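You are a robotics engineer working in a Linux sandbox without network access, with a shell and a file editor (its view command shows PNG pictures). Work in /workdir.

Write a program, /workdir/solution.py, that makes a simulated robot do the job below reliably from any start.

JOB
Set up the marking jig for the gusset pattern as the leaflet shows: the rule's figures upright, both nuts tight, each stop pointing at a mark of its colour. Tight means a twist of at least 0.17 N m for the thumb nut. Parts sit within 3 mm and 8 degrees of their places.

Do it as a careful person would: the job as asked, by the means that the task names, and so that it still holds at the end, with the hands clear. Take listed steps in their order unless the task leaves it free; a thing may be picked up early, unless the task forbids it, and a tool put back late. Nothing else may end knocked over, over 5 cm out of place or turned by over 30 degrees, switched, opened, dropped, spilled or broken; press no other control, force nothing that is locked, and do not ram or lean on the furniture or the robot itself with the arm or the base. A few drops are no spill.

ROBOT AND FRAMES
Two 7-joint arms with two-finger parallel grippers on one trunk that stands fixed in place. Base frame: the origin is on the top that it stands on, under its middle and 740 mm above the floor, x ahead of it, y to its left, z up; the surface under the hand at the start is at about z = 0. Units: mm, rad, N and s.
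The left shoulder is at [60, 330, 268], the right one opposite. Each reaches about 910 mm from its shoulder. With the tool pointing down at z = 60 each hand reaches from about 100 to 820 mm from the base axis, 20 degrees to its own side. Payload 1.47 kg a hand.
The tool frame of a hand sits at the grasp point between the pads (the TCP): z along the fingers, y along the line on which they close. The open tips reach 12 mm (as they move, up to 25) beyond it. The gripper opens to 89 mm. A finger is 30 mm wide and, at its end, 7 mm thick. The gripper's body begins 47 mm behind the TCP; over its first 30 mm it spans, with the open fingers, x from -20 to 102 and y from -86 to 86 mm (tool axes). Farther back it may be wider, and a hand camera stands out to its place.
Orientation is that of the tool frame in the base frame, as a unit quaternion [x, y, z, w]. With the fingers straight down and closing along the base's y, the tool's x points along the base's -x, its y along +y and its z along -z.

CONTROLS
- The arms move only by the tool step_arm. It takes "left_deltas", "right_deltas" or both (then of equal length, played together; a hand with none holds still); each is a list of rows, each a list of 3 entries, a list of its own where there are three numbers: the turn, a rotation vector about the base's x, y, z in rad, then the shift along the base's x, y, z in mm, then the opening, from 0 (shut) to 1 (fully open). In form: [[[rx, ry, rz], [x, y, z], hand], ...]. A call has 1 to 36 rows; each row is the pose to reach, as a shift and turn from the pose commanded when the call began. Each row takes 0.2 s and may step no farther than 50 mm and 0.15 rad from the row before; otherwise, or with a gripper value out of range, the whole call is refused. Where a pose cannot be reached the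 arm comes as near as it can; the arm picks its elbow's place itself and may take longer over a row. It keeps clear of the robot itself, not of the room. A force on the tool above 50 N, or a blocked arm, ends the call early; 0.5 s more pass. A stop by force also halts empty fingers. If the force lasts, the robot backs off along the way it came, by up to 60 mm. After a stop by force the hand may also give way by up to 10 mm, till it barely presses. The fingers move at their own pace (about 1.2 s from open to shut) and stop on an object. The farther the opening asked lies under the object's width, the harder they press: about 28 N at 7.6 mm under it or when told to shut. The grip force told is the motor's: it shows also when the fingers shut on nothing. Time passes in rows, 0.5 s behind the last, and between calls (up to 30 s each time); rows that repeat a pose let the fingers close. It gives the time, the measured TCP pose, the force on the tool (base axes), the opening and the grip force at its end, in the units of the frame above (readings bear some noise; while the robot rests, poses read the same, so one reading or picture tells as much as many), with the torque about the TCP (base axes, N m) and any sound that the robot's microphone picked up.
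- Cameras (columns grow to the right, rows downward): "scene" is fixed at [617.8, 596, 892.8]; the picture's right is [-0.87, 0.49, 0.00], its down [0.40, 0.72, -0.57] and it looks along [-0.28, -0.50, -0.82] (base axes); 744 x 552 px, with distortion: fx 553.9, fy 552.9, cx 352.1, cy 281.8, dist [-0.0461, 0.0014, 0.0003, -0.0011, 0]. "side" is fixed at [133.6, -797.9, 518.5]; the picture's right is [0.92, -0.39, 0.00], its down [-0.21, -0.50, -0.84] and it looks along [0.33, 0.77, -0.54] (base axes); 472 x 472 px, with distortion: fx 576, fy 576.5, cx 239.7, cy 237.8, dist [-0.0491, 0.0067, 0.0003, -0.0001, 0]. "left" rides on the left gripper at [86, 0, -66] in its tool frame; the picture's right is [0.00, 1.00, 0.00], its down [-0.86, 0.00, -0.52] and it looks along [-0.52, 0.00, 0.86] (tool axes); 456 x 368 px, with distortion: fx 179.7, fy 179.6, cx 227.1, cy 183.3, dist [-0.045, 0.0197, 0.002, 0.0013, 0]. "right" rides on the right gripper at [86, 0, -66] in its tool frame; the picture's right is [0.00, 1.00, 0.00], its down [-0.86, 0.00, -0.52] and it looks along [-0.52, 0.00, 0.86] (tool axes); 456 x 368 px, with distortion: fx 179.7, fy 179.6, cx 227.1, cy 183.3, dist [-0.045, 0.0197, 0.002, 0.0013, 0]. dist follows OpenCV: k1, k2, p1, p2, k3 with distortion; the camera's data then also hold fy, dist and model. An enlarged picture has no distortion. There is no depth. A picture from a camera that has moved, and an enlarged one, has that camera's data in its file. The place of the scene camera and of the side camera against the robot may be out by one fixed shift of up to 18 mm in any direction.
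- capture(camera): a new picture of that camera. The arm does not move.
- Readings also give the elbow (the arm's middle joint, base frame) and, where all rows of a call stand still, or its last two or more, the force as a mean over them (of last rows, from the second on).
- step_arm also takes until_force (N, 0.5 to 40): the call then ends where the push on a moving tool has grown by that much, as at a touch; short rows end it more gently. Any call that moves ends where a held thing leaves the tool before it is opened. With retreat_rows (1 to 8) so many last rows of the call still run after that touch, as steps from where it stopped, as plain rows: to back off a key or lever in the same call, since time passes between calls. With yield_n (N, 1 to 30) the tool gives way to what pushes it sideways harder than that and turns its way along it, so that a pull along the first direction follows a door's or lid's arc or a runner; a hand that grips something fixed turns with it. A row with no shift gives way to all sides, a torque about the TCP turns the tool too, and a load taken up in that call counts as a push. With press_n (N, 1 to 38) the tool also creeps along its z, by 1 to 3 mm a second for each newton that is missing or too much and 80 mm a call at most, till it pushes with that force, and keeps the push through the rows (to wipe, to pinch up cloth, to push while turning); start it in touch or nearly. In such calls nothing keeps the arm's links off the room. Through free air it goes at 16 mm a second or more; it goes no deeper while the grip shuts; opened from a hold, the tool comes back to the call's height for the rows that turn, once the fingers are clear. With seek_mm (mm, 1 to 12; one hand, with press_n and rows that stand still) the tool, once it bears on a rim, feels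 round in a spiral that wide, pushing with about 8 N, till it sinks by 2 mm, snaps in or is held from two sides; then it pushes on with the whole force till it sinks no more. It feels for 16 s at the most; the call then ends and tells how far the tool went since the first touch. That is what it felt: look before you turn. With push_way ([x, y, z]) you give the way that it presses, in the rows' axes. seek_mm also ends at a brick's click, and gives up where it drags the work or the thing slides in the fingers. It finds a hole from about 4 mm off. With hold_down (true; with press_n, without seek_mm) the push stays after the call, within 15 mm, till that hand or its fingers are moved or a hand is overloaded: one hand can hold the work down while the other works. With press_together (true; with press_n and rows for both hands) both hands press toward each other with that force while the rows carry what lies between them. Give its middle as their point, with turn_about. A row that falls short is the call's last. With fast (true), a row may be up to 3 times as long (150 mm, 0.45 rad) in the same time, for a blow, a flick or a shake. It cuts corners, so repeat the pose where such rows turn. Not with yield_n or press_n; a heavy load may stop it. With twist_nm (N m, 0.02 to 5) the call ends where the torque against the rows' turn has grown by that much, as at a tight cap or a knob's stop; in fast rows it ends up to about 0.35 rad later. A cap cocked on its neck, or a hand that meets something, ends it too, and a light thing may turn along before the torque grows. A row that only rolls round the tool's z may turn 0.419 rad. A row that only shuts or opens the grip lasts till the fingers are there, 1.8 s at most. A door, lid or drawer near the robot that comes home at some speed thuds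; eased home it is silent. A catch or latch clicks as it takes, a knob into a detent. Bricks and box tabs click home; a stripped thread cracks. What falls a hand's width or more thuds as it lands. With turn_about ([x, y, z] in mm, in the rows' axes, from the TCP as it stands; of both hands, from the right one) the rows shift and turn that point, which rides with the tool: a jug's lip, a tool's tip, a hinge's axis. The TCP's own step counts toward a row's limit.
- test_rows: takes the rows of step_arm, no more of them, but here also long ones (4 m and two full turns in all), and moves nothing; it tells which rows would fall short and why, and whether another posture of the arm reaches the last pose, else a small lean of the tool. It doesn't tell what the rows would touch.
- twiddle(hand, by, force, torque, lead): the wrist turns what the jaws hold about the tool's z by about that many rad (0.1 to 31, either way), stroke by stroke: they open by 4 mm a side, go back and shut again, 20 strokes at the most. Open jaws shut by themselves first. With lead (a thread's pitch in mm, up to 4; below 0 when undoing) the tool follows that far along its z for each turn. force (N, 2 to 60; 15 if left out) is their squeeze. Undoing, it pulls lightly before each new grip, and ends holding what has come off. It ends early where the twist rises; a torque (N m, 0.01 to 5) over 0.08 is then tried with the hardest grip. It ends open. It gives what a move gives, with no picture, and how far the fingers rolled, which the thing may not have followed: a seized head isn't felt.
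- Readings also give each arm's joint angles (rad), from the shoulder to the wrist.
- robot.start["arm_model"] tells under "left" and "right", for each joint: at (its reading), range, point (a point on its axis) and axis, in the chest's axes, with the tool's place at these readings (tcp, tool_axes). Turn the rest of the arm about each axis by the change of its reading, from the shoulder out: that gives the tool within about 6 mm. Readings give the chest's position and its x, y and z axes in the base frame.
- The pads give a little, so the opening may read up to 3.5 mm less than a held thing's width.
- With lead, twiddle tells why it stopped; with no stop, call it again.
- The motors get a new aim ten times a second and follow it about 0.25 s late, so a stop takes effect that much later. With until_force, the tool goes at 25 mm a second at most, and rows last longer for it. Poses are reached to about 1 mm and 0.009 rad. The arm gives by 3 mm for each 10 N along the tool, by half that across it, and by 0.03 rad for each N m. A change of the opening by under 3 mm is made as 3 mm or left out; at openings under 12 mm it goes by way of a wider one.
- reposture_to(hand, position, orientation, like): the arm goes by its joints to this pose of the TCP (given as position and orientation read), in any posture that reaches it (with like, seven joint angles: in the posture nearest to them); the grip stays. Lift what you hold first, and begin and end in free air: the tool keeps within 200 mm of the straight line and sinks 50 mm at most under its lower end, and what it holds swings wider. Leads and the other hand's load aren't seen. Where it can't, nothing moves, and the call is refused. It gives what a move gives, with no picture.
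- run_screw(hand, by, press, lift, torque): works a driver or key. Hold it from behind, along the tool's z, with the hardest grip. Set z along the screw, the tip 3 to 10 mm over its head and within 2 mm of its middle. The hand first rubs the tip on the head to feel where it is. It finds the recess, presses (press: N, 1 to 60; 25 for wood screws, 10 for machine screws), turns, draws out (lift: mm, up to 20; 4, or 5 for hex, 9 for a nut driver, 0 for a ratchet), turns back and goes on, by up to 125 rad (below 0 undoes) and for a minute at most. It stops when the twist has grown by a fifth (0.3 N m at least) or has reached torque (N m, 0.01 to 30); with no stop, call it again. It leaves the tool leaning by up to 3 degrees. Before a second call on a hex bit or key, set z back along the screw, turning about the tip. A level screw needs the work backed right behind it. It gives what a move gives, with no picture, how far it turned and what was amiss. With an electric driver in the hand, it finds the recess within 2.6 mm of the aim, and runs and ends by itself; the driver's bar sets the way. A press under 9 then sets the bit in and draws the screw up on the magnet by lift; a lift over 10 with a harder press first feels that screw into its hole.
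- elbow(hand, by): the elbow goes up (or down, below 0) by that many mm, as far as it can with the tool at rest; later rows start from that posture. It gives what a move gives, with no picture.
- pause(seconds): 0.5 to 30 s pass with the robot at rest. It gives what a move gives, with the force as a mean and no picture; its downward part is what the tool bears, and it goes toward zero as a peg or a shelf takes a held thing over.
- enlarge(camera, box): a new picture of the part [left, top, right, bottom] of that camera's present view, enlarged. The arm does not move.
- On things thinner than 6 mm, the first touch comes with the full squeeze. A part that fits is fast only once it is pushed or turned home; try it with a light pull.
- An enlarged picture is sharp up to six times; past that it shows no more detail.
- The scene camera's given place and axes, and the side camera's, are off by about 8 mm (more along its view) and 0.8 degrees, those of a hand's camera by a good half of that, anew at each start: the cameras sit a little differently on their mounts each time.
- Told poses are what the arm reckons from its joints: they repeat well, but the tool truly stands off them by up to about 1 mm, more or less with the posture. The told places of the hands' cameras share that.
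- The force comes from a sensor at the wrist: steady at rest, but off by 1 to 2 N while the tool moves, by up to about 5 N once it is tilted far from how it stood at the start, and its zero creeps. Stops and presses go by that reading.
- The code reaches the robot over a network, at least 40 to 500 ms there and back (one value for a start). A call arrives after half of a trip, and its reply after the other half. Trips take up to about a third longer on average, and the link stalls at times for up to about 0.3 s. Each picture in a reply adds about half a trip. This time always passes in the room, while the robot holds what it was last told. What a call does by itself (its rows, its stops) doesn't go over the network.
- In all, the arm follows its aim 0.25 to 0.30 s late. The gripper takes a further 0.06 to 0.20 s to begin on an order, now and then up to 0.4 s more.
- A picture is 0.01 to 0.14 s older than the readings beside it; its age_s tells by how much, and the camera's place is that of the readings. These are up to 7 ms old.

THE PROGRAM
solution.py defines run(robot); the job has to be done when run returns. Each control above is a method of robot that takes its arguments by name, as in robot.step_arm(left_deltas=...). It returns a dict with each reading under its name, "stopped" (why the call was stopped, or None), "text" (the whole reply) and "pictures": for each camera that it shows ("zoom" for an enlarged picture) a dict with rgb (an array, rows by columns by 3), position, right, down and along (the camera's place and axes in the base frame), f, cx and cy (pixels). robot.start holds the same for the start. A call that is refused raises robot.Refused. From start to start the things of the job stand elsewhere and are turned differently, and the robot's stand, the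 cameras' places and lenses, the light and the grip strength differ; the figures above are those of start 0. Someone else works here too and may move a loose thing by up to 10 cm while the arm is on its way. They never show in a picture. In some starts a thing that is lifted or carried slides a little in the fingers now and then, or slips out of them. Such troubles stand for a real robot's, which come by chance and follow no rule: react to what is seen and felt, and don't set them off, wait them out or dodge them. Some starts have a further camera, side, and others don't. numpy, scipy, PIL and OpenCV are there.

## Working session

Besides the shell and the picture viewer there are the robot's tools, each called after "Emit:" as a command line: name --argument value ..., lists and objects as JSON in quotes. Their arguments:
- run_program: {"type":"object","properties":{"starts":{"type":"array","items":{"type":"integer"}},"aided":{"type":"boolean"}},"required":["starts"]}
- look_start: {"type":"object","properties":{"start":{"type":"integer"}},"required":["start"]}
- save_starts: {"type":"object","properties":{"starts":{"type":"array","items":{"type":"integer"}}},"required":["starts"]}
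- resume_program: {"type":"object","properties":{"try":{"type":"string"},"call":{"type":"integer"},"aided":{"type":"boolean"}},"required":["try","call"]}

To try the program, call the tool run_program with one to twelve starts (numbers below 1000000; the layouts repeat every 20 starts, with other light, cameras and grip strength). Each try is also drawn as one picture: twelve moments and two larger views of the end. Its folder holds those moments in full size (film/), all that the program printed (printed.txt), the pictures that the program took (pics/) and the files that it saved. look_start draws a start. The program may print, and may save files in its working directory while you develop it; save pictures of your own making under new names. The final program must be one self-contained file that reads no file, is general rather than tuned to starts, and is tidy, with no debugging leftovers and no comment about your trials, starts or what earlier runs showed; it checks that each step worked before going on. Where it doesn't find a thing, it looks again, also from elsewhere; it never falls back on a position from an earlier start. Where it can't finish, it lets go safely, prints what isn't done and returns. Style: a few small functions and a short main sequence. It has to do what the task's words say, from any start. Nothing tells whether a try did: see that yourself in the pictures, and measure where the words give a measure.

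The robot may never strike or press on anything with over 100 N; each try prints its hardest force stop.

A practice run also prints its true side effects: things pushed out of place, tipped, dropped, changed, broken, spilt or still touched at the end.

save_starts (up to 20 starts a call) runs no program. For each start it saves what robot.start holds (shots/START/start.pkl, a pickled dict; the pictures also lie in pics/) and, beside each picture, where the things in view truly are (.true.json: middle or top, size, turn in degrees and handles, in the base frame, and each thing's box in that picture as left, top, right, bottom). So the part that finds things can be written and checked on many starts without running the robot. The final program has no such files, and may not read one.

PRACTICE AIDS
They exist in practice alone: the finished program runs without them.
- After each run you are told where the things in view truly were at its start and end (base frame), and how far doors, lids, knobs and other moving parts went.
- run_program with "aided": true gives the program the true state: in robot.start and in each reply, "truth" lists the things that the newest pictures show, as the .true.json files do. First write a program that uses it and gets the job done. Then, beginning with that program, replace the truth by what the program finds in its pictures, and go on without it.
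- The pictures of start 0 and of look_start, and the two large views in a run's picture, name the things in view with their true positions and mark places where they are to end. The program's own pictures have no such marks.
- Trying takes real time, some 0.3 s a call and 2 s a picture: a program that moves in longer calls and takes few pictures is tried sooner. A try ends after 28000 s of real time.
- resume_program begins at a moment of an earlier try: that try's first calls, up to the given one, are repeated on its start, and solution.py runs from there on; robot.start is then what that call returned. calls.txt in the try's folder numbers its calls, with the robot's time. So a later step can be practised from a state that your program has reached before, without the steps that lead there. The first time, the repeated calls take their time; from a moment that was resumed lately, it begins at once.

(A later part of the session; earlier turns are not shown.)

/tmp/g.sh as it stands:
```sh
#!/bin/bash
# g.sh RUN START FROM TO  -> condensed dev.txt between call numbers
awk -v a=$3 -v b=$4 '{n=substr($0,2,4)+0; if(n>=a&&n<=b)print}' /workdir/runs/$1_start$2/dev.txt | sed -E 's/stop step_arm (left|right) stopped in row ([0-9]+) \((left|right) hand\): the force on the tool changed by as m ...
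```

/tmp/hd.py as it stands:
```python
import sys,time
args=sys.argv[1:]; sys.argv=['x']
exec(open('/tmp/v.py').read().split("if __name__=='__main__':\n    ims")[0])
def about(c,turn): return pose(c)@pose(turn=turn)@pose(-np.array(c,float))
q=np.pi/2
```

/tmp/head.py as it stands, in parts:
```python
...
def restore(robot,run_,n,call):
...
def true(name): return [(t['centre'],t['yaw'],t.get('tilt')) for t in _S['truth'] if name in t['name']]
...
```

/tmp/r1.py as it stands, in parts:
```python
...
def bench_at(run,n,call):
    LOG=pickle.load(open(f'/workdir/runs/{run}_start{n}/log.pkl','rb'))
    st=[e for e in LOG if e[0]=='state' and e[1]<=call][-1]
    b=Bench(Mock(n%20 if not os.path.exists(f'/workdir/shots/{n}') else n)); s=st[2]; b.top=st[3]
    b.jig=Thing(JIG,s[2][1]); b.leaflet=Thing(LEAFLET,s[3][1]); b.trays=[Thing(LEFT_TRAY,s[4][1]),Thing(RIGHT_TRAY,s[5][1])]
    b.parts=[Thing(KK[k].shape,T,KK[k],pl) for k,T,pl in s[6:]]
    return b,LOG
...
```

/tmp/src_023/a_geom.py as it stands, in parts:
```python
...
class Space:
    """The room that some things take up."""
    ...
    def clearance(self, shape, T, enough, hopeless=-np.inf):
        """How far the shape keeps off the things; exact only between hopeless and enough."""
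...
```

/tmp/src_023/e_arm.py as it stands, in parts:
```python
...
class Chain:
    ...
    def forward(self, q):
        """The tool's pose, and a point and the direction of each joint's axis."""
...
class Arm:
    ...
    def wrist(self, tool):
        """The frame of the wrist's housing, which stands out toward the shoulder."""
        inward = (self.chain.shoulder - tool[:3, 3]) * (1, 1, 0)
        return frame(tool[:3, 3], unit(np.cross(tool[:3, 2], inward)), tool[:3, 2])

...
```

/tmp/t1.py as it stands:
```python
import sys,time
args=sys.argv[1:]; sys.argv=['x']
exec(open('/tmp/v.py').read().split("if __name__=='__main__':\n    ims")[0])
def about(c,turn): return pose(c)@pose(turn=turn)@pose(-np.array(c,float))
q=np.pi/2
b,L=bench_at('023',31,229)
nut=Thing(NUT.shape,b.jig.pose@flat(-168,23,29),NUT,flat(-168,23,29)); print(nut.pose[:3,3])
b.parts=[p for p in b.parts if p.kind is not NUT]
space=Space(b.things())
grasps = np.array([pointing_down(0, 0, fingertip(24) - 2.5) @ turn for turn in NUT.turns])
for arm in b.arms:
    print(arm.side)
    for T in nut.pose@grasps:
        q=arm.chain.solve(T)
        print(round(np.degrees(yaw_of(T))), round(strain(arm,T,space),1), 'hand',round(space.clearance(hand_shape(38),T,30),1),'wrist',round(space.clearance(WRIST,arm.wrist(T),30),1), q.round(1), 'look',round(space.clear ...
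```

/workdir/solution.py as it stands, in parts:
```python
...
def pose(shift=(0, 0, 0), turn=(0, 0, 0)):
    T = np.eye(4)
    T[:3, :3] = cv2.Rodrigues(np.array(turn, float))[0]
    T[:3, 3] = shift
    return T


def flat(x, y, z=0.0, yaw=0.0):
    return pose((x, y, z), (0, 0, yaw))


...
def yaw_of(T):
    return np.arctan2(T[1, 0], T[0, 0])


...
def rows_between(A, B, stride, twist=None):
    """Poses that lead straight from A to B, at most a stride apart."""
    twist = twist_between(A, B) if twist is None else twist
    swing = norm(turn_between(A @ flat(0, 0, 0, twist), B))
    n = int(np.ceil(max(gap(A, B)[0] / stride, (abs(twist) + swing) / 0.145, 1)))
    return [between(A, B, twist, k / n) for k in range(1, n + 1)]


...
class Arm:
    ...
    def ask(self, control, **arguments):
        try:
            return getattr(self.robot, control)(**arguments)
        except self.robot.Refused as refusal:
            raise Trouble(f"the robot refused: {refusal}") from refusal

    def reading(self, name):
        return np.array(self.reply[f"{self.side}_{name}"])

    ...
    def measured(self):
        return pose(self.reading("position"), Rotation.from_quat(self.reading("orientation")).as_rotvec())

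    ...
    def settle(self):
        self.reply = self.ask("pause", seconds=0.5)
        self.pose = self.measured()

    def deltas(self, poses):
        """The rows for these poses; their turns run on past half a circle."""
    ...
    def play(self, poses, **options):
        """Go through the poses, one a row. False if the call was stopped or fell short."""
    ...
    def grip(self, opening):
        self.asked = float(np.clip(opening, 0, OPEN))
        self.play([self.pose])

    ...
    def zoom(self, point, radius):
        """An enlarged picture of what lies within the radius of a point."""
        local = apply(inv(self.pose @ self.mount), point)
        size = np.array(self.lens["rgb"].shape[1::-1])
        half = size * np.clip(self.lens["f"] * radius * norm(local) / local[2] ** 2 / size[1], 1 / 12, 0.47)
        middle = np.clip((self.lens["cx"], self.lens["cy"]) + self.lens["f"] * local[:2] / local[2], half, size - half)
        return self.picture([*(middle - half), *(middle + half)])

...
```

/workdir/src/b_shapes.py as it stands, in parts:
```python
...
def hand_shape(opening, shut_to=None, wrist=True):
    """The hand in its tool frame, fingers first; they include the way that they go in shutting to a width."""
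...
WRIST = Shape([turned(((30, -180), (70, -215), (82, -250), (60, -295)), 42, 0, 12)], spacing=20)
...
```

```bash
cd /workdir; /tmp/g.sh 023 23 228 246 150; /tmp/g.sh 023 23 280 291 150; cat > /tmp/x.py <<'E'
def experiment(robot):
    b=restore(robot,'023',23,284); arm=b.arms[1]
    def tell(tag):
        v=arm.zoom(np.array([194,274,30.]),30)
        print(tag, 'stopped:',arm.last, 'nut',true('nut'), 'yaw',round(np.degrees(yaw_of(arm.pose)),1),flush=True)
    start=arm.pose@flat(0,0,0,-2.6)
    start[:3,3]=(194,274,52.3)
    def stroke(by,tq):
        arm.play(rows_between(arm.pose,start,5))
        r=arm.reply=arm.ask("twiddle",hand=arm.side,by=by,lead=1.0,torque=tq); arm.asked=arm.opening
        arm.last=(r['stopped'],r.get('fingers rolled'),r['time_s']); arm.settle(); tell(f'{by} {tq}')
        return r
    for k in range(8):
        r=stroke(0.52,0.2)
    print(r['text'])
    for by,tq in ((0.52,0.22),(0.52,0.24),(0.7,0.26),(1.5,0.26),(1.5,0.24),(2.6,0.26)): r=stroke(by,tq)
    print(r['text'])
    arm.play(rows_between(arm.pose,start,5)); arm.grip(10); arm.settle(); print('grip',arm.opening,arm.reading('gripper_force'),arm.reading('moment'))
    for k in range(8):
        arm.play([arm.pose@flat(0,0,0,0.04)]); print(k,arm.reading('moment'))
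    arm.last=''; tell('end')
E
cat /tmp/head.py /tmp/x.py > solution.py
```

```text
[228 348] grip 35.0 -> 34.8 0.0N F[0. -0.2 0.5] at [193.7 274.1 59.3] q[1.3 0.7 0.1 1.5 -0.1 0.9 1.6]
[231 352] see nut m0.80 d[0.6 -0.3 0.1] a1.8 [194.8 273.7 29.8] yaw167.6 up1.7 | err [0.6 -0.3 0.7] tyaw 63.0 tt 0
[231 352] PLACED nut off 0.7
[232 352] test right 33 row 23 (row 23: the arm would meet the robot's body; short by 38.0 mm and 0.0 rad; another posture of the arm reaches the last
[233 352] test right 19 row 13, 14 (row 13: the arm would meet the other arm; short by 16.0 mm and 0.035 rad; another posture of the arm reaches the l
[234 352] test right 22 row 16, 17 (row 16: the arm would meet the other arm; short by 17.0 mm and 0.035 rad; another posture of the arm reaches the l
[235 352] test right 33 row 20, 21, 22, 23 (row 20: the arm would meet the other arm; short by 10.0 mm and 0.035 rad; another posture of the arm reach
[236 352] STROKES right 2.62
[239 358] jig d[-0.2 -0.6 0.2] a0.14
[241 362] jig d[0.1 -0.5 0.1] a0.05
[245 375] stroke 2.6 False [194.6 273.2 52.3]
[281 544] stroke 2.6 False [193.6 274. 53.3]
[284 558] stroke 2.6 False [193.9 273.9 52. ]
[286 577] stop twiddle right the twist at the wrist rose to the torque asked for [194.1, 274.1, 53.4] [-1.0, -0.1, -0.1] 
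[287 578] stroke 2.6 True [194.1 274.1 53.4]
[290 588] stroke 0.7 False [193.9 273.4 52.6]
[291 588] grip 36.0 -> 36.0 0.0N F[-0.6 -0.2 0.2] at [193.9 273.4 52.6] q[1.1 0.7 0.4 1.6 -0.3 0.9 0.3]
```

Emit:
resume_program --try "023_start23" --call 284 --aided true

```text
start 23: the program ran to its end; ended at 771 s after 70 calls; force stops 0; side effects: jig nut0 is still touched; picture: runs/024_start23/film.png
truly, at the start (base frame, mm): marking jig middle [363.0, 258.0, 18.0], turned 2.0 degrees; gusset pattern middle [337.0, 600.0, 22.0], turned 0.0 degrees; inch rule middle [336.0, 522.0, 23.0], turned 0.0 degrees; end fence middle [316.0, 462.0, 24.0], turned -90.0 degrees; short pencil middle [226.0, 462.0, 61.0], turned -90.0 degrees; try square middle [248.0, -90.0, 17.0], turned 0.0 degrees; brass weight middle [418.0, -167.0, 25.0], turned 116.0 degrees; brass weight middle [325.0, -177.0, 25.0], turned 9.0 degrees; red notch stop middle [337.0, -51.0, 23.0], turned 180.0 degrees; yellow notch stop middle [429.0, 12.0, 23.0], turned -162.0 degrees; red notch stop middle [529.0, -209.0, 8.0], turned 6.0 degrees; blue notch stop middle [349.0, -16.0, 15.0], turned 4.0 degrees; red notch stop middle [424.0, -35.0, 15.0], turned -15.0 degrees; yellow notch stop middle [402.0, -109.0, 25.0], turned -80.0 degrees; blue notch stop middle [564.0, -78.0, 8.0], turned 67.0 degrees; thumb nut middle [406.0, 461.0, 20.0], turned -90.0 degrees
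truly, at the end (base frame, mm): marking jig middle [363.0, 258.0, 18.0], turned 3.0 degrees; gusset pattern middle [337.0, 600.0, 22.0], turned 0.0 degrees; inch rule middle [361.0, 281.0, 22.0], turned 3.0 degrees; end fence middle [316.0, 462.0, 24.0], turned -90.0 degrees; short pencil middle [226.0, 462.0, 61.0], turned -90.0 degrees; try square middle [248.0, -90.0, 17.0], turned 0.0 degrees; brass weight middle [418.0, -167.0, 25.0], turned 116.0 degrees; brass weight middle [325.0, -177.0, 25.0], turned 9.0 degrees; red notch stop middle [337.0, -51.0, 23.0], turned 180.0 degrees; yellow notch stop middle [429.0, 12.0, 23.0], turned -162.0 degrees; red notch stop middle [529.0, -209.0, 8.0], turned 6.0 degrees; blue notch stop middle [349.0, -16.0, 15.0], turned 4.0 degrees; red notch stop middle [424.0, -35.0, 15.0], turned -15.0 degrees; yellow notch stop middle [402.0, -109.0, 25.0], turned -80.0 degrees; blue notch stop middle [564.0, -78.0, 8.0], turned 67.0 degrees; thumb nut middle [194.0, 274.0, 30.0], turned 59.0 degrees
act_force: [-0.2, 0.5, -0.1]
left_mean force: [0.03, 0.51, -0.15]
left_moment: [-0.07, -0.02, -0.01]
left_width: 88.8
left_gripper_force: 0.1
left_joint angles: [0.356, -0.806, -0.897, 2.26, -0.604, 1.475, 0.581]
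left_elbow: [-102.9, 434.0, 494.0]
right_position: [194.2, 274.1, 52.4]
right_orientation: [0.68, 0.733, 0.001, -0.001]
right_contact_force: [-0.8, -0.1, -0.1]
right_mean force: [-0.79, -0.25, -0.1]
right_moment: [0.01, -0.13, 0.0]
right_width: 36.8
right_gripper_force: 0.0
right_joint angles: [1.012, 0.752, 0.435, 1.552, -0.368, 0.916, -0.077]
right_elbow: [166.1, -119.1, 449.1]
chest position: [0.0, 0.1, 268.0]
chest axes: [[1.0, 0.0, 0.0], [0.0, 1.0, 0.0], [0.0, 0.0, 1.0]]
fingers rolled: 0.192
strokes: 2
stopped: the twist at the wrist rose to the torque asked for
0.52 0.22 stopped: ('the twist at the wrist rose to the torque asked for', 0.017, 684.9) nut [([194.0, 274.0, 30.0], 64.0, 0)] yaw 93.1
0.52 0.24 stopped: ('the twist at the wrist rose to the torque asked for', 0.017, 699.8) nut [([194.0, 274.0, 30.0], 63.0, 0)] yaw 92.9
0.7 0.26 stopped: (None, 0.698, 709.3) nut [([194.0, 274.0, 30.0], 62.0, 0)] yaw 66.4
1.5 0.26 stopped: (None, 1.501, 721.1) nut [([194.0, 274.0, 30.0], 61.0, 0)] yaw 20.5
1.5 0.24 stopped: (None, 1.501, 734.1) nut [([194.0, 274.0, 30.0], 61.0, 0)] yaw 20.7
2.6 0.26 stopped: (None, 2.601, 755.8) nut [([194.0, 274.0, 30.0], 60.0, 0)] yaw -41.7
time_s: 755.8
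left_position: [289.9, 599.9, 279.7]
left_orientation: [0.906, 0.424, 0.002, -0.001]
left_contact_force: [0.2, 0.7, -0.1]
left_mean force: [0.06, 0.65, -0.1]
left_moment: [-0.09, 0.04, -0.01]
left_width: 88.8
left_gripper_force: 0.1
left_joint angles: [0.356, -0.806, -0.897, 2.26, -0.604, 1.475, 0.579]
left_elbow: [-103.0, 434.1, 495.1]
right_position: [193.9, 272.9, 52.2]
right_orientation: [0.935, -0.356, 0.0, 0.0]
right_contact_force: [-0.7, -0.2, 0.7]
right_mean force: [-0.6, 0.3, 0.29]
right_moment: [0.05, -0.09, 0.01]
right_width: 36.8
right_gripper_force: 0.0
right_joint angles: [1.37, 0.698, -0.023, 1.566, 0.019, 0.878, 2.07]
right_elbow: [107.0, -106.2, 459.1]
chest position: [0.0, 0.1, 268.0]
chest axes: [[1.0, 0.0, 0.0], [0.0, 1.0, 0.0], [0.0, 0.0, 1.0]]
fingers rolled: 2.601
strokes: 3
grip 24.0 28.0 [-0.03 -0.23  0.04]
0 [-0.01 -0.03  0.19]
1 [ 0.01 -0.13  0.16]
2 [ 0.   -0.13  0.12]
3 [-0.01 -0.14  0.1 ]
4 [ 0.04 -0.12  0.13]
5 [ 0.04 -0.07  0.16]
6 [ 0.02 -0.1   0.19]
7 [ 0.07 -0.07  0.18]
end stopped:  nut [([194.0, 274.0, 30.0], 59.0, 0)] yaw 88.9
```

```bash
cd /workdir; grep -E "^[0-9.]+ [0-9.]+ stopped" runs/024_start23/printed.txt; tail -4 /tmp/lo1.txt
```

```text
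0.52 0.2 stopped: (None, 0.524, 570.5) nut [([194.0, 274.0, 30.0], 92.0, 0)] yaw 77.0
0.52 0.2 stopped: (None, 0.524, 586.9) nut [([194.0, 274.0, 30.0], 62.0, 0)] yaw 59.4
0.52 0.2 stopped: ('the twist at the wrist rose to the torque asked for', 0.122, 602.2) nut [([194.0, 274.0, 30.0], 69.0, 0)] yaw 100.1
0.52 0.2 stopped: ('the twist at the wrist rose to the torque asked for', 0.017, 616.3) nut [([194.0, 274.0, 30.0], 65.0, 0)] yaw 96.4
0.52 0.2 stopped: (None, 0.524, 624.6) nut [([194.0, 274.0, 30.0], 63.0, 0)] yaw 76.5
0.52 0.2 stopped: ('the twist at the wrist rose to the torque asked for', 0.017, 640.3) nut [([194.0, 274.0, 30.0], 67.0, 0)] yaw 98.3
0.52 0.2 stopped: ('the twist at the wrist rose to the torque asked for', 0.192, 654.9) nut [([194.0, 274.0, 30.0], 66.0, 0)] yaw 96.9
0.52 0.2 stopped: ('the twist at the wrist rose to the torque asked for', 0.192, 669.8) nut [([194.0, 274.0, 30.0], 64.0, 0)] yaw 94.3
0.52 0.22 stopped: ('the twist at the wrist rose to the torque asked for', 0.017, 684.9) nut [([194.0, 274.0, 30.0], 64.0, 0)] yaw 93.1
0.52 0.24 stopped: ('the twist at the wrist rose to the torque asked for', 0.017, 699.8) nut [([194.0, 274.0, 30.0], 63.0, 0)] yaw 92.9
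0.7 0.26 stopped: (None, 0.698, 709.3) nut [([194.0, 274.0, 30.0], 62.0, 0)] yaw 66.4
1.5 0.26 stopped: (None, 1.501, 721.1) nut [([194.0, 274.0, 30.0], 61.0, 0)] yaw 20.5
1.5 0.24 stopped: (None, 1.501, 734.1) nut [([194.0, 274.0, 30.0], 61.0, 0)] yaw 20.7
2.6 0.26 stopped: (None, 2.601, 755.8) nut [([194.0, 274.0, 30.0], 60.0, 0)] yaw -41.7
38 125 21 blue_stop 0.79 0.80 0.3 90 90 7.2
38 125 22 blue_stop 0.86 0.86 0.0 0 0 0.9
38 348 48 fence 0.23 0.27 43.2 90 90 2.8
38 387 49 fence 0.77 0.77 0.0 90 90 8.9
```

```bash
cd /workdir; cat > /tmp/x.py <<'E'
def experiment(robot):
    b=restore(robot,'023',23,284); arm=b.arms[1]
    def yaw():
        v=arm.zoom(np.array([194,274,30.]),30); return true('nut')[0][1]
    start=arm.pose@flat(0,0,0,-2.6)
    start[:3,3]=(194,274,52.3)
    def roll(by,step,**k):
        n=int(abs(by)/step); arm.reply=arm.ask("step_arm",**arm.deltas([arm.pose@flat(0,0,0,by*(i+1)/n) for i in range(n)]),**k)
        r=arm.reply; y0=yaw_of(arm.pose); arm.pose=arm.measured()
        return bool(r['stopped']), round(np.degrees(y0-yaw_of(arm.pose)),1), float(arm.reading('moment')[2])
    arm.play(rows_between(arm.pose,start,5)); arm.grip(10); print('gripped',yaw())
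    for k in range(26):
        print('step',k,roll(0.08 if k<6 else 0.04,0.02),round(np.degrees(yaw_of(arm.pose)),1),yaw(),flush=True)
    arm.grip(36); print('open',yaw())
    for tq in (0.05,0.08,0.11,0.14,0.17,0.2):
        arm.play(rows_between(arm.pose,start,5)); arm.grip(10); y=yaw()
        r=roll(-0.2,0.01,twist_nm=tq); arm.grip(36); print('loosen',tq,y,r,yaw(),flush=True)
    for tq in (0.05,0.1,0.15,0.2,0.25):
        arm.play(rows_between(arm.pose,start,5)); arm.grip(10); y=yaw()
        r=roll(0.7,0.02,twist_nm=tq); arm.grip(36); print('tighten',tq,y,r,yaw(),flush=True)
E
cat /tmp/head.py /tmp/x.py > solution.py; awk '$7>3 || $6<0.8' /tmp/lo1.txt | awk '$6>0.5' | sort -k4,4 -s | head -70; awk '{t+=$10} END{print t}' /tmp/lo1.txt
```

```text
28 124 20 blue_stop 0.77 0.76 0.3 0 0 8.1
28 124 21 blue_stop 0.75 0.75 0.0 0 0 8.1
28 79 4 fence 0.78 0.78 0.0 22 22 8.0
38 80 4 fence 0.77 0.77 0.0 0 0 7.6
38 387 49 fence 0.77 0.77 0.0 90 90 8.9
23 80 10 nut 0.67 0.69 17.6 90 90 8.2
29 181 32 nut 0.70 0.79 11.8 137 0 6.5
31 79 10 nut 0.69 0.70 0.2 46 47 5.8
31 184 33 nut 0.57 0.54 1.0 72 72 6.3
31 221 34 nut 0.66 0.77 6.4 48 0 6.8
31 304 52 nut 0.69 0.68 0.5 47 47 5.9
31 388 69 nut 0.72 0.71 0.1 46 46 6.3
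31 509 86 nut 0.70 0.70 0.2 47 47 6.1
36 79 10 nut 0.75 0.75 0.0 28 28 6.3
23 80 2 pattern 0.82 0.80 4.5 1 1 2.1
31 304 48 pencil 0.79 0.79 0.0 0 0 5.8
21 124 19 red_stop 0.75 0.86 37.6 0 0 7.6
23 135 17 red_stop 0.81 0.77 1.3 93 90 7.3
28 124 17 red_stop 0.78 0.78 0.0 180 180 6.2
28 124 19 red_stop 0.80 0.77 0.2 0 0 6.7
28 124 11 try_square 0.82 0.75 1.4 0 0 7.5
31 554 87 try_square 0.79 0.79 0.0 0 0 7.9
38 125 11 try_square 0.81 0.77 0.4 0 0 8.7
21 79 9 yellow_stop 0.56 0.52 38.6 41 128 4.0
23 80 6 yellow_stop 0.52 0.51 7.9 19 24 9.1
23 80 9 yellow_stop 0.52 0.52 0.0 153 153 4.1
25 79 6 yellow_stop 0.61 0.61 0.2 26 26 7.9
25 79 9 yellow_stop 0.59 0.54 31.5 47 44 8.4
26 80 6 yellow_stop 0.57 0.58 0.5 155 155 8.2
26 80 9 yellow_stop 0.54 0.56 36.5 19 20 7.8
28 79 6 yellow_stop 0.56 0.57 1.8 154 155 7.3
28 79 9 yellow_stop 0.52 0.51 26.3 0 18 6.9
28 124 15 yellow_stop 0.73 0.74 0.0 0 0 5.8
29 79 6 yellow_stop 0.58 0.60 3.2 0 7 7.3
29 79 9 yellow_stop 0.54 0.54 0.6 21 21 6.8
31 79 6 yellow_stop 0.58 0.59 0.5 26 25 7.2
31 349 58 yellow_stop 0.79 0.79 0.0 90 90 6.8
32 80 6 yellow_stop 0.53 0.54 37.4 0 0 9.4
32 80 9 yellow_stop 0.59 0.59 2.9 22 27 9.6
33 79 6 yellow_stop 0.56 0.56 37.0 27 27 8.9
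33 79 9 yellow_stop 0.56 0.56 0.7 34 33 8.4
36 79 6 yellow_stop 0.54 0.54 37.6 158 158 8.0
37 80 6 yellow_stop 0.56 0.56 38.0 158 162 8.6
38 80 6 yellow_stop 0.55 0.56 0.2 158 159 7.7
38 80 9 yellow_stop 0.54 0.53 30.1 180 20 7.4
814.3
```

Emit:
resume_program --try "023_start23" --call 284 --aided true

```text
start 23: the program ran to its end; ended at 701 s after 125 calls; force stops 0; side effects: none; picture: runs/025_start23/film.png
truly, at the start (base frame, mm): marking jig middle [363.0, 258.0, 18.0], turned 2.0 degrees; gusset pattern middle [337.0, 600.0, 22.0], turned 0.0 degrees; inch rule middle [336.0, 522.0, 23.0], turned 0.0 degrees; end fence middle [316.0, 462.0, 24.0], turned -90.0 degrees; short pencil middle [226.0, 462.0, 61.0], turned -90.0 degrees; try square middle [248.0, -90.0, 17.0], turned 0.0 degrees; brass weight middle [418.0, -167.0, 25.0], turned 116.0 degrees; brass weight middle [325.0, -177.0, 25.0], turned 9.0 degrees; red notch stop middle [337.0, -51.0, 23.0], turned 180.0 degrees; yellow notch stop middle [429.0, 12.0, 23.0], turned -162.0 degrees; red notch stop middle [529.0, -209.0, 8.0], turned 6.0 degrees; blue notch stop middle [349.0, -16.0, 15.0], turned 4.0 degrees; red notch stop middle [424.0, -35.0, 15.0], turned -15.0 degrees; yellow notch stop middle [402.0, -109.0, 25.0], turned -80.0 degrees; blue notch stop middle [564.0, -78.0, 8.0], turned 67.0 degrees; thumb nut middle [406.0, 461.0, 20.0], turned -90.0 degrees
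truly, at the end (base frame, mm): marking jig middle [363.0, 258.0, 18.0], turned 3.0 degrees; gusset pattern middle [337.0, 600.0, 22.0], turned 0.0 degrees; inch rule middle [361.0, 281.0, 22.0], turned 3.0 degrees; end fence middle [316.0, 462.0, 24.0], turned -90.0 degrees; short pencil middle [226.0, 462.0, 61.0], turned -90.0 degrees; try square middle [248.0, -90.0, 17.0], turned 0.0 degrees; brass weight middle [418.0, -167.0, 25.0], turned 116.0 degrees; yellow notch stop middle [429.0, 12.0, 23.0], turned -162.0 degrees; red notch stop middle [529.0, -209.0, 8.0], turned 6.0 degrees; blue notch stop middle [349.0, -16.0, 15.0], turned 4.0 degrees; red notch stop middle [424.0, -35.0, 15.0], turned -15.0 degrees; yellow notch stop middle [402.0, -109.0, 25.0], turned -80.0 degrees; blue notch stop middle [564.0, -78.0, 8.0], turned 67.0 degrees; thumb nut middle [194.0, 274.0, 30.0], turned 65.0 degrees; thumb nut middle [507.0, 427.0, 12.0], turned 63.0 degrees; marking parts board middle [336.0, 540.0, 16.0], turned -90.0 degrees
gripped 122.0
step 0 (False, np.float64(4.9), 0.02) 101.8 117.0
step 1 (False, np.float64(4.5), 0.03) 97.4 113.0
step 2 (False, np.float64(4.5), 0.03) 92.9 108.0
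step 3 (False, np.float64(4.7), 0.03) 88.2 104.0
step 4 (False, np.float64(4.5), 0.02) 83.7 99.0
step 5 (False, np.float64(4.6), 0.02) 79.1 95.0
step 6 (False, np.float64(2.3), 0.03) 76.9 92.0
step 7 (False, np.float64(2.2), 0.02) 74.7 90.0
step 8 (False, np.float64(2.3), 0.03) 72.4 88.0
step 9 (False, np.float64(2.4), 0.02) 70.1 86.0
step 10 (False, np.float64(2.3), 0.01) 67.8 83.0
step 11 (False, np.float64(2.6), 0.02) 65.3 81.0
step 12 (False, np.float64(2.0), 0.02) 63.3 79.0
step 13 (False, np.float64(2.5), 0.02) 60.8 76.0
step 14 (False, np.float64(2.5), 0.04) 58.4 74.0
step 15 (False, np.float64(2.1), 0.08) 56.3 72.0
step 16 (False, np.float64(2.0), 0.15) 54.3 70.0
step 17 (False, np.float64(2.4), 0.18) 51.8 68.0
step 18 (False, np.float64(2.3), 0.18) 49.5 66.0
step 19 (False, np.float64(2.3), 0.17) 47.2 65.0
step 20 (False, np.float64(2.2), 0.16) 45.0 65.0
step 21 (False, np.float64(2.5), 0.15) 42.5 65.0
step 22 (False, np.float64(2.0), 0.16) 40.6 65.0
step 23 (False, np.float64(2.4), 0.15) 38.2 65.0
step 24 (False, np.float64(2.5), 0.12) 35.5 65.0
step 25 (False, np.float64(2.1), 0.17) 33.4 65.0
open 65.0
loosen 0.05 65.0 (True, np.float64(-0.1), 0.03) 65.0
loosen 0.08 65.0 (False, np.float64(-11.3), 0.0) 76.0
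loosen 0.11 76.0 (False, np.float64(-11.2), 0.01) 87.0
loosen 0.14 87.0 (False, np.float64(-11.5), -0.01) 99.0
loosen 0.17 99.0 (False, np.float64(-11.4), 0.04) 110.0
loosen 0.2 110.0 (False, np.float64(-11.5), -0.01) 122.0
tighten 0.05 122.0 (False, np.float64(40.0), 0.03) 82.0
tighten 0.1 82.0 (True, np.float64(11.1), 0.1) 70.0
tighten 0.15 71.0 (True, np.float64(4.1), -0.05) 69.0
tighten 0.2 69.0 (True, np.float64(9.0), 0.01) 67.0
tighten 0.25 67.0 (True, np.float64(12.5), -0.07) 65.0
```

```bash
cd /workdir
grep -h TROUBLE runs/023_start{21,25,26,28,29,32,33,36,37,38}/dev.txt | cut -c14- | sort | uniq -c; grep -n "TROUBLE\|LEG\|PLACED\|left the tool" runs/023_start33/dev.txt | sed -E 's/ +/ /g' | cut -c1-200 | sed -n '18,70p'
```

```text
      1  TROUBLE in deliver the yellow stop has slipped
      3  TROUBLE in go the left hand was stopped on its way
      1  TROUBLE in go the right hand was stopped on its way
      1  TROUBLE in move the blue stop is not where it was expected
      1  TROUBLE in move the nut is not where it was expected
      1  TROUBLE in put_in_place the blue stop could not be fitted
      1  TROUBLE in take the fence did not come up
      1  TROUBLE in take the fence is not where it was expected
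      2  TROUBLE in take the nut did not come up
      1  TROUBLE in take the nut is not where it was expected
      1  TROUBLE in take the try square did not come up
231:[ 537 1274] LEG yellow stop right from [398. -51.4 19.1] yaw-62.7 up0.0 w19.5/30 gc0.5 lean0>0 str 0.1 0.1 tight 0.3 0.0 SEAT [351.6 271.4 19.7] yaw-90.0 up0.1 1.7s
243:[ 560 1317] PLACED yellow stop off 0.6
245:[ 568 1332] LEG yellow stop left from [ 307.8 -179.4 21. ] yaw-86.8 up0.0 w15.6/27 gc0.4 lean0>0 str 0.1 0.1 tight 0.3 0.0 SEAT [351.9 94.1 20.1] yaw-90.0 up0.1 0.5s
259:[ 592 1375] PLACED yellow stop off 0.9
260:[ 594 1375] LEG blue stop left from [ 383.7 -175.3 21.1] yaw-86.9 up0.0 w19.5/30 gc0.5 lean0>0 str 0.0 0.1 tight 0.3 0.0 SEAT [351.2 169.6 19.7] yaw-90.0 up0.0 1.3s
274:[ 618 1418] PLACED blue stop off 0.5
275:[ 620 1418] LEG blue stop left from [339.4 -75.3 15.2] yaw-37.0 up90.0 w28.5/40 gc2.1 lean0>0 str 0.0 0.0 tight 1.0 0.6 REST [420.1 24.5 7.8] yaw0.0 up90.0 29.6s
283:[ 640 1481] LEG blue stop left from [421.5 24. 7.6] yaw-111.5 up90.3 w31.8/43 gc1.0 lean1>0 str 0.0 0.0 tight 0.3 0.0 REST [478.4 502. 7.8] yaw30.0 up90.0 3.5s
291:[ 660 1521] LEG blue stop left from [478.9 501.5 7.5] yaw-14.1 up89.7 w19.5/30 gc1.6 lean40>50 str 0.0 0.4 tight 1.7 0.0 REST [467.9 602.3 12. ] yaw-60.0 up0.0 2.0s
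294:[ 663 1532] TROUBLE in go the left hand was stopped on its way
302:[ 682 1560] LEG blue stop left from [479.5 501.5 7.9] yaw-87.3 up90.0 w19.5/30 gc1.6 lean40>50 str 2.9 0.0 tight 1.7 0.0 REST [468.5 600. 12. ] yaw-90.0 up0.0 2.6s
305:[ 686 1578] TROUBLE in go the left hand was stopped on its way
313:[ 705 1602] LEG blue stop left from [479.3 501.3 7.8] yaw-80.9 up90.0 w19.5/30 gc1.6 lean40>50 str 0.0 0.4 tight 1.7 0.0 REST [467.9 602.3 12. ] yaw-60.0 up0.0 2.0s
316:[ 708 1615] TROUBLE in go the left hand was stopped on its way
324:[ 727 1642] LEG blue stop left from [479.4 501.3 8. ] yaw-86.7 up90.0 w31.8/43 gc1.0 lean0>0 str 0.0 0.0 tight 0.3 0.0 REST [458.1 598.9 7.8] yaw60.0 up90.0 3.5s
333:[ 749 1686] LEG blue stop left from [458.6 599.2 7.8] yaw-169.1 up90.1 w19.5/30 gc1.6 lean40>50 str 0.3 0.6 tight 1.7 0.0 REST [487.9 482.3 12. ] yaw-60.0 up0.0 2.6s
343:[ 771 1731] TROUBLE in move the blue stop is not where it was expected
346:[ 785 1750] LEG blue stop left from [502. 464.3 7.8] yaw-8.8 up90.0 w19.5/30 gc0.8 lean10>10 str 0.0 0.0 tight 1.1 0.1 REST [466. 565.6 7.8] yaw-60.0 up90.0 3.1s
354:[ 803 1788] TROUBLE in put_in_place the blue stop could not be fitted
365:[ 862 1882] LEG blue stop left from [465.7 566.8 7.8] yaw-51.9 up90.0 w19.5/30 gc1.0 lean0>0 str 0.0 0.0 tight 0.4 0.0 REST [499.5 476.1 7.8] yaw90.0 up90.0 2.0s
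373:[ 882 1928] LEG blue stop left from [498.8 476.5 7.7] yaw-20.1 up90.1 w19.5/30 gc1.9 lean50>40 str 0.0 0.3 tight 0.4 0.0 REST [467.9 582.3 12. ] yaw-60.0 up0.0 4.6s
382:[ 904 1970] LEG blue stop left from [468.1 582.7 11.9] yaw-59.4 up0.4 w15.6/27 gc0.4 lean0>0 str 0.0 0.0 tight 0.3 0.0 SEAT [352.4 42.9 19.8] yaw-90.0 up0.1 0.5s
394:[ 925 2011] PLACED blue stop off 0.8
395:[ 927 2011] LEG try square left from [ 155.9 -127.4 7.8] yaw-87.0 up0.0 w13.2/24 gc0.1 lean0>0 str 0.0 0.4 tight 0.3 0.0 SEAT [279.3 131.7 21.6] yaw-90.0 up0.0 0.7s
408:[ 951 2053] PLACED try square off 0.7
410:[ 959 2074] LEG weight right from [ 239.7 -107. 7.2] yaw-134.8 up0.0 w19.2/30 gc-0.0 lean10>10 str 0.2 0.1 tight 0.3 0.0 SEAT [272.3 254.8 21.7] yaw-165.0 up0.1 6.5s
423:[ 983 2114] PLACED weight off 0.9
425:[ 991 2130] LEG weight left from [ 227.2 -190.8 7.1] yaw86.4 up0.0 w19.2/30 gc-0.0 lean0>0 str 0.1 0.1 tight 0.3 0.0 SEAT [273.4 61.6 22.1] yaw90.1 up0.0 1.8s
438:[1013 2170] PLACED weight off 0.8
449:[1035 2198] LEG pencil left from [114.8 435.9 5.3] yaw-110.9 up0.0 w7.4/18 gc-0.0 lean30>30 str 0.8 0.1 tight 0.3 0.0 SEAT [254.4 -2.1 5.8] yaw-165.0 up0.0 2.0s
467:[1063 2249] PLACED pencil off 0.3
```

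```bash
cd /workdir; /tmp/g.sh 023 33 660 690 230; /tmp/g.sh 023 33 749 786 200; /tmp/g.sh 023 25 525 560 200
```

```text
[660 1521] LEG blue stop left from [478.9 501.5 7.5] yaw-14.1 up89.7 w19.5/30 gc1.6 lean40>50 str 0.0 0.4 tight 1.7 0.0 REST [467.9 602.3 12. ] yaw-60.0 up0.0 2.0s
[662 1531] stop step_arm left stopped in row 19 (left hand): the arm was blocked (hand on something outside); the commanded pose is now the [513.9, 530.9, 136.3] [-0.6, 0.2, -0.3] 
[663 1532] PLAY failed left [18.7 4.8] q[-0.87 0.89 0.72 1.2 -0.35 1.87 0.27]
[663 1532] TROUBLE in go the left hand was stopped on its way
[664 1533] grip 30.5 -> 29.9 0.1N F[-0.5 0.2 -0.2] at [513.9 531. 136.4] q[-0.9 0.9 0.7 1.2 -0.3 1.9 0.3]
[665 1536] stop step_arm left stopped in row 7 (left hand): the arm was blocked (hand on something outside); the commanded pose is now the m [524.1, 539.3, 157.1] [-0.6, 0.0, -0.4] 
[666 1537] feel short 11.1 at [524.1 539.3 157.1] F[-0.6 0.1 -0.4]
[667 1539] stop step_arm left stopped in row 2 (left hand): the arm was blocked (hand on something outside); the commanded pose is now the m [508.7, 539.7, 160.0] [-0.4, 0.3, -0.3] 
[668 1540] PLAY failed left [87.2 1.6] q[-0.85 0.89 0.7 1.12 -0.34 1.96 0.25]
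[680 1560] locate blue stop at [485. 499. 8.] m0.91 [479.5 501.5 7.9] yaw-87.3 up90.0 0.8s | err [1.1 -0.5 -0.1] tyaw 40.0 tt 90
[680 1560] searched; missing [] leaflet [457. 179. 0.] yaw6.0 up0.0 trays ['[222.3 517.8 0. ] yaw1.4 up0.0', '[2.688e+02 -1.566e+02 1.000e-01] yaw3.0 up0.0']
[682 1560] LEG blue stop left from [479.5 501.5 7.9] yaw-87.3 up90.0 w19.5/30 gc1.6 lean40>50 str 2.9 0.0 tight 1.7 0.0 REST [468.5 600. 12. ] yaw-90.0 up0.0 2.6s
[685 1577] stop step_arm left stopped in row 4 (left hand): the arm was blocked; the commanded pose is now the measured one [526.9, 529.8, 138.5] [-0.5, 0.1, -0.3] 
[686 1578] PLAY failed left [8.4 25.4] q[-1.02 1.23 1.33 1.07 -0.81 2.09 -2.1 ]
[686 1578] TROUBLE in go the left hand was stopped on its way
[687 1579] grip 30.5 -> 30.8 0.0N F[-0.6 0.1 -0.2] at [527. 529.9 138.5] q[-1. 1.2 1.3 1.1 -0.8 2.1 -2.1]
[688 1581] stop step_arm left stopped in row 3 (left hand): the arm was blocked (hand on something outside); the commanded pose is now the m [525.3, 530.5, 140.0] [-0.6, 0.1, -0.3] 
[689 1582] feel short 34.6 at [525.3 530.5 140. ] F[-0.7 0. -0.2]
[690 1583] stop step_arm left stopped in row 2 (left hand): the arm was blocked (hand on something outside); the commanded pose is now the m [522.8, 530.7, 142.3] [-0.5, 0.1, -0.5] 
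[749 1686] LEG blue stop left from [458.6 599.2 7.8] yaw-169.1 up90.1 w19.5/30 gc1.6 lean40>50 str 0.3 0.6 tight 1.7 0.0 REST [487.9 482.3 12. ] yaw-60.0 up0.0 2.6s
[752 1696] see blue stop m0.93 d[-0.4 -0.2 0. ] a0.5 [458.2 599. 7.8] yaw104.8 up89.8 | err [0. -0.9 -0.2] tyaw 71.0 tt 90
[754 1700] see blue stop m0.92 d[0. -0.2 -0.1] a0.7 [458.2 598.7 7.6] yaw89.7 up89.7 | err [0.1 -1.2 -0.4] tyaw 71.0 tt 90
[756 1707] grip 11.5 -> 20.0 28.2N F[-0.7 0.3 0. ] at [471.8 621.8 31.6] q[-1.3 1.3 1.1 1.2 -0.6 1.8 0.8]
[760 1716] see blue stop m0.80 d[0.8 -1.8 -2.2] a2.6 [489.2 480.2 47. ] yaw-59.6 up2.3 | err [1.2 -3. -2. ] tyaw -60.0 tt 1
[762 1719] see blue stop m0.91 d[0. -0.5 -1.7] a1.8 [487.7 481.6 15.7] yaw-60.1 up1.8 | err [1.7 -2.5 -3.4] tyaw -60.0 tt 3
[764 1721] see blue stop m0.93 d[0.2 -0.4 -0.7] a1.2 [488.7 481.9 17.9] yaw-60.3 up1.5 | err [1.7 -3.3 -4.2] tyaw -60.0 tt 4
[766 1723] see blue stop m0.96 d[0. 0. -0.2] a0.2 [487.4 482.7 17.7] yaw-60.2 up0.2 | err [1.5 -3.5 -4.4] tyaw -60.0 tt 6
[768 1727] grip 30.5 -> 30.8 0.0N F[-1.3 -0.3 0.4] at [476.6 503. 44.5] q[-2.1 1.7 1.4 2.2 -1.1 1.1 -1.1]
[771 1731] see blue stop m0.06 d[0.1 0.1 0.1] a2.0 [488. 482.4 12.1] yaw-60.1 up2.0 | err [-14.9 21. 7.9] tyaw -53.0 tt 90
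[771 1731] TROUBLE in move the blue stop is not where it was expected
[783 1750] locate blue stop at [484. 480. 16.] m0.91 [502. 464.3 7.8] yaw-8.8 up90.0 0.8s | err [0.7 -0.2 -0.2] tyaw -53.0 tt 90
[783 1750] searched; missing [] leaflet [457. 179. 0.] yaw6.0 up0.0 trays ['[222.3 517.8 0. ] yaw1.4 up0.0', '[2.688e+02 -1.566e+02 1.000e-01] yaw3.0 up0.0']
[785 1750] LEG blue stop left from [502. 464.3 7.8] yaw-8.8 up90.0 w19.5/30 gc0.8 lean10>10 str 0.0 0.0 tight 1.1 0.1 REST [466. 565.6 7.8] yaw-60.0 up90.0 3.1s
[526 1055] elbow left q[-0.3 -0.5 -0.5 2.3 -0.2 1.3 0.2] [-35. 321.9 550. ]
[528 1055] LEG yellow stop left from [487.7 -238.9 18.3] yaw10.0 up41.2 w19.5/30 gc1.1 lean31>10 str 0.1 0.1 tight 0.3 0.0 SEAT [452.4 -55.6 20.1] yaw-89.9 up0.1 1.1s
[531 1061] see yellow stop m0.94 d[-0.1 -0.6 0.1] a0.8 [487.6 -239.5 18.4] yaw10.7 up41.3 | err [-0. 0.6 0.3] tyaw 11.0 tt 42
[533 1065] see yellow stop m0.92 d[0.1 0.1 0.3] a0.2 [487.7 -239.4 18.7] yaw10.8 up41.4 | err [0.1 0.7 0.6] tyaw 11.0 tt 42
[535 1070] grip 11.5 -> 20.0 22.3N F[1.1 0.3 1.2] at [470.7 -242.7 53.7] q[0.7 1.1 0.7 1.2 -1.3 1.2 1.9]
[539 1078] see yellow stop m0.70 d[-0.2 1. -3.2] a1.0 [451.4 -54.6 53.7] yaw-89.7 up0.8 | err [-0.1 -0.7 1.6] tyaw -90.0 tt 4
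[540 1078] jig d[-0.6 0.1 0.1] a0.09
[541 1079] stop step_arm left stopped in row 1 (left hand): the held thing left the tool; the commanded pose is now the measured one [451.9, -66.1, 91.6] [-0.6, 0.1, -0.1] 
[542 1080] feel short 12.3 at [452. -66. 91.7] F[-0.6 0.2 -0.1]
[543 1080] see yellow stop m0.00 d[0. 0. 0.] a0.0 [451.7 -55. 50.6] yaw-89.7 up0.8 
[543 1080] see yellow stop m0.00 d[0. 0. 0.] a0.0 [451.7 -55. 50.6] yaw-89.7 up0.8 
[543 1080] TROUBLE in deliver the yellow stop has slipped
[544 1082] grip 30.5 -> 30.0 0.0N F[-0.5 0.2 0. ] at [451.9 -66.1 91.6] q[-0. 0.9 1.2 1.6 -1. 1.4 -0.2]
[552 1100] elbow right q[-0.3 -0.5 -0.5 2.3 -0.2 1.3 0.2] [-34. -324. 550.]
```

```bash
cd /workdir; export OMP_NUM_THREADS=1 OPENBLAS_NUM_THREADS=1; ls runs/023_start33/ runs/023_start33/film shots/13/pics; cat /tmp/hd.py - > /tmp/t1.py <<'E'
b,L=bench_at('023',33,660)
arm=b.arms[0]
np.set_printoptions(suppress=True)
for q in ([-0.87,0.89,0.72,1.2,-0.35,1.87,0.27],[-0.9,0.9,0.7,1.2,-0.3,1.9,0.3],[-1.02,1.23,1.33,1.07,-0.81,2.09,-2.1],[-1.3,1.3,1.1,1.2,-0.6,1.8,0.8],[-2.1,1.7,1.4,2.2,-1.1,1.1,-1.1]):
    T,P,A=arm.chain.forward(np.array(q)); print(T[:3,3].round(),T[:3,2].round(2),T[:3,0].round(2)); print(P[[0,3,4,5,6]].round().tolist())
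    sp=Space([b.leaflet]); print('leaflet',sp.clearance(hand_shape(30),T,200),sp.clearance(WRIST,arm.wrist(T),200))
E
python /tmp/t1.py; grep -h "blocked" runs/0{15,16,23}_start*/dev.txt | cut -c1-200 | head -30
```

```text
runs/023_start33/:
calls.txt
dev.txt
film
film.png
log.pkl
pics
printed.txt
solution.py

runs/023_start33/film:
00_0s.png
01_55s.png
02_110s.png
03_216s.png
04_337s.png
05_534s.png
06_750s.png
07_987s.png
08_1218s.png
09_1524s.png
10_1882s.png
11_2302s.png

shots/13/pics:
000_left.json
000_left.png
000_left.true.json
000_right.json
000_right.png
000_right.true.json
000_scene.json
000_scene.png
000_scene.true.json
000_side.json
000_side.png
000_side.true.json
[514. 530. 136.] [-0.53 -0.3  -0.79] [ 0.72  0.32 -0.61]
[[60.0, 330.0, 268.0], [249.0, 501.0, 422.0], [583.0, 599.0, 375.0], [583.0, 599.0, 375.0], [593.0, 575.0, 255.0]]
leaflet 78.71565612786466 138.0377153509945
[499. 536. 134.] [-0.54 -0.37 -0.75] [ 0.67  0.35 -0.66]
[[60.0, 330.0, 268.0], [244.0, 508.0, 419.0], [573.0, 621.0, 366.0], [573.0, 621.0, 366.0], [580.0, 591.0, 247.0]]
leaflet 90.228466450814 153.20870852509717
[528. 527. 138.] [-0.53 -0.3  -0.8 ] [-0.42 -0.73  0.55]
[[60.0, 330.0, 268.0], [250.0, 542.0, 354.0], [593.0, 613.0, 373.0], [593.0, 613.0, 373.0], [607.0, 571.0, 257.0]]
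leaflet 72.09022972553649 139.37457321295574
[472. 604.  32.] [-0.35 -0.59 -0.73] [ 0.35  0.64 -0.68]
[[60.0, 330.0, 268.0], [182.0, 596.0, 323.0], [492.0, 743.0, 249.0], [492.0, 743.0, 249.0], [524.0, 693.0, 141.0]]
leaflet 175.73115800443566 200
[462. 506.  30.] [ 0.34 -0.6  -0.72] [ 0.38 -0.61  0.69]
[[60.0, 330.0, 268.0], [-42.0, 606.0, 221.0], [306.0, 641.0, 185.0], [306.0, 641.0, 185.0], [410.0, 596.0, 138.0]]
leaflet 79.88579294592631 200
[ 662   1531]    stop step_arm left stopped in row 19 (left hand): the arm was blocked (hand on something outside); the commanded pose is now the  [513.9, 530.9, 136.3] [-0.6, 0.2, -0.3] 
[ 665   1536]    stop step_arm left stopped in row 7 (left hand): the arm was blocked (hand on something outside); the commanded pose is now the m [524.1, 539.3, 157.1] [-0.6, 0.0, -0.4] 
[ 667   1539]    stop step_arm left stopped in row 2 (left hand): the arm was blocked (hand on something outside); the commanded pose is now the m [508.7, 539.7, 160.0] [-0.4, 0.3, -0.3] 
[ 685   1577]    stop step_arm left stopped in row 4 (left hand): the arm was blocked; the commanded pose is now the measured one [526.9, 529.8, 138.5] [-0.5, 0.1, -0.3] 
[ 688   1581]    stop step_arm left stopped in row 3 (left hand): the arm was blocked (hand on something outside); the commanded pose is now the m [525.3, 530.5, 140.0] [-0.6, 0.1, -0.3] 
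[ 690   1583]    stop step_arm left stopped in row 2 (left hand): the arm was blocked (hand on something outside); the commanded pose is now the m [522.8, 530.7, 142.3] [-0.5, 0.1, -0.5] 
[ 707   1614]    stop step_arm left stopped in row 23 (left hand): the arm was blocked (hand on something outside); the commanded pose is now the  [527.2, 530.4, 138.1] [-0.6, 0.0, -0.2] 
[ 710   1618]    stop step_arm left stopped in row 2 (left hand): the arm was blocked (hand on something outside); the commanded pose is now the m [525.6, 531.2, 139.9] [-0.5, 0.2, -0.3] 
[ 712   1620]    stop step_arm left stopped in row 2 (left hand): the arm was blocked (hand on something outside); the commanded pose is now the m [523.3, 531.3, 141.9] [-0.5, 0.0, -0.3] 
```

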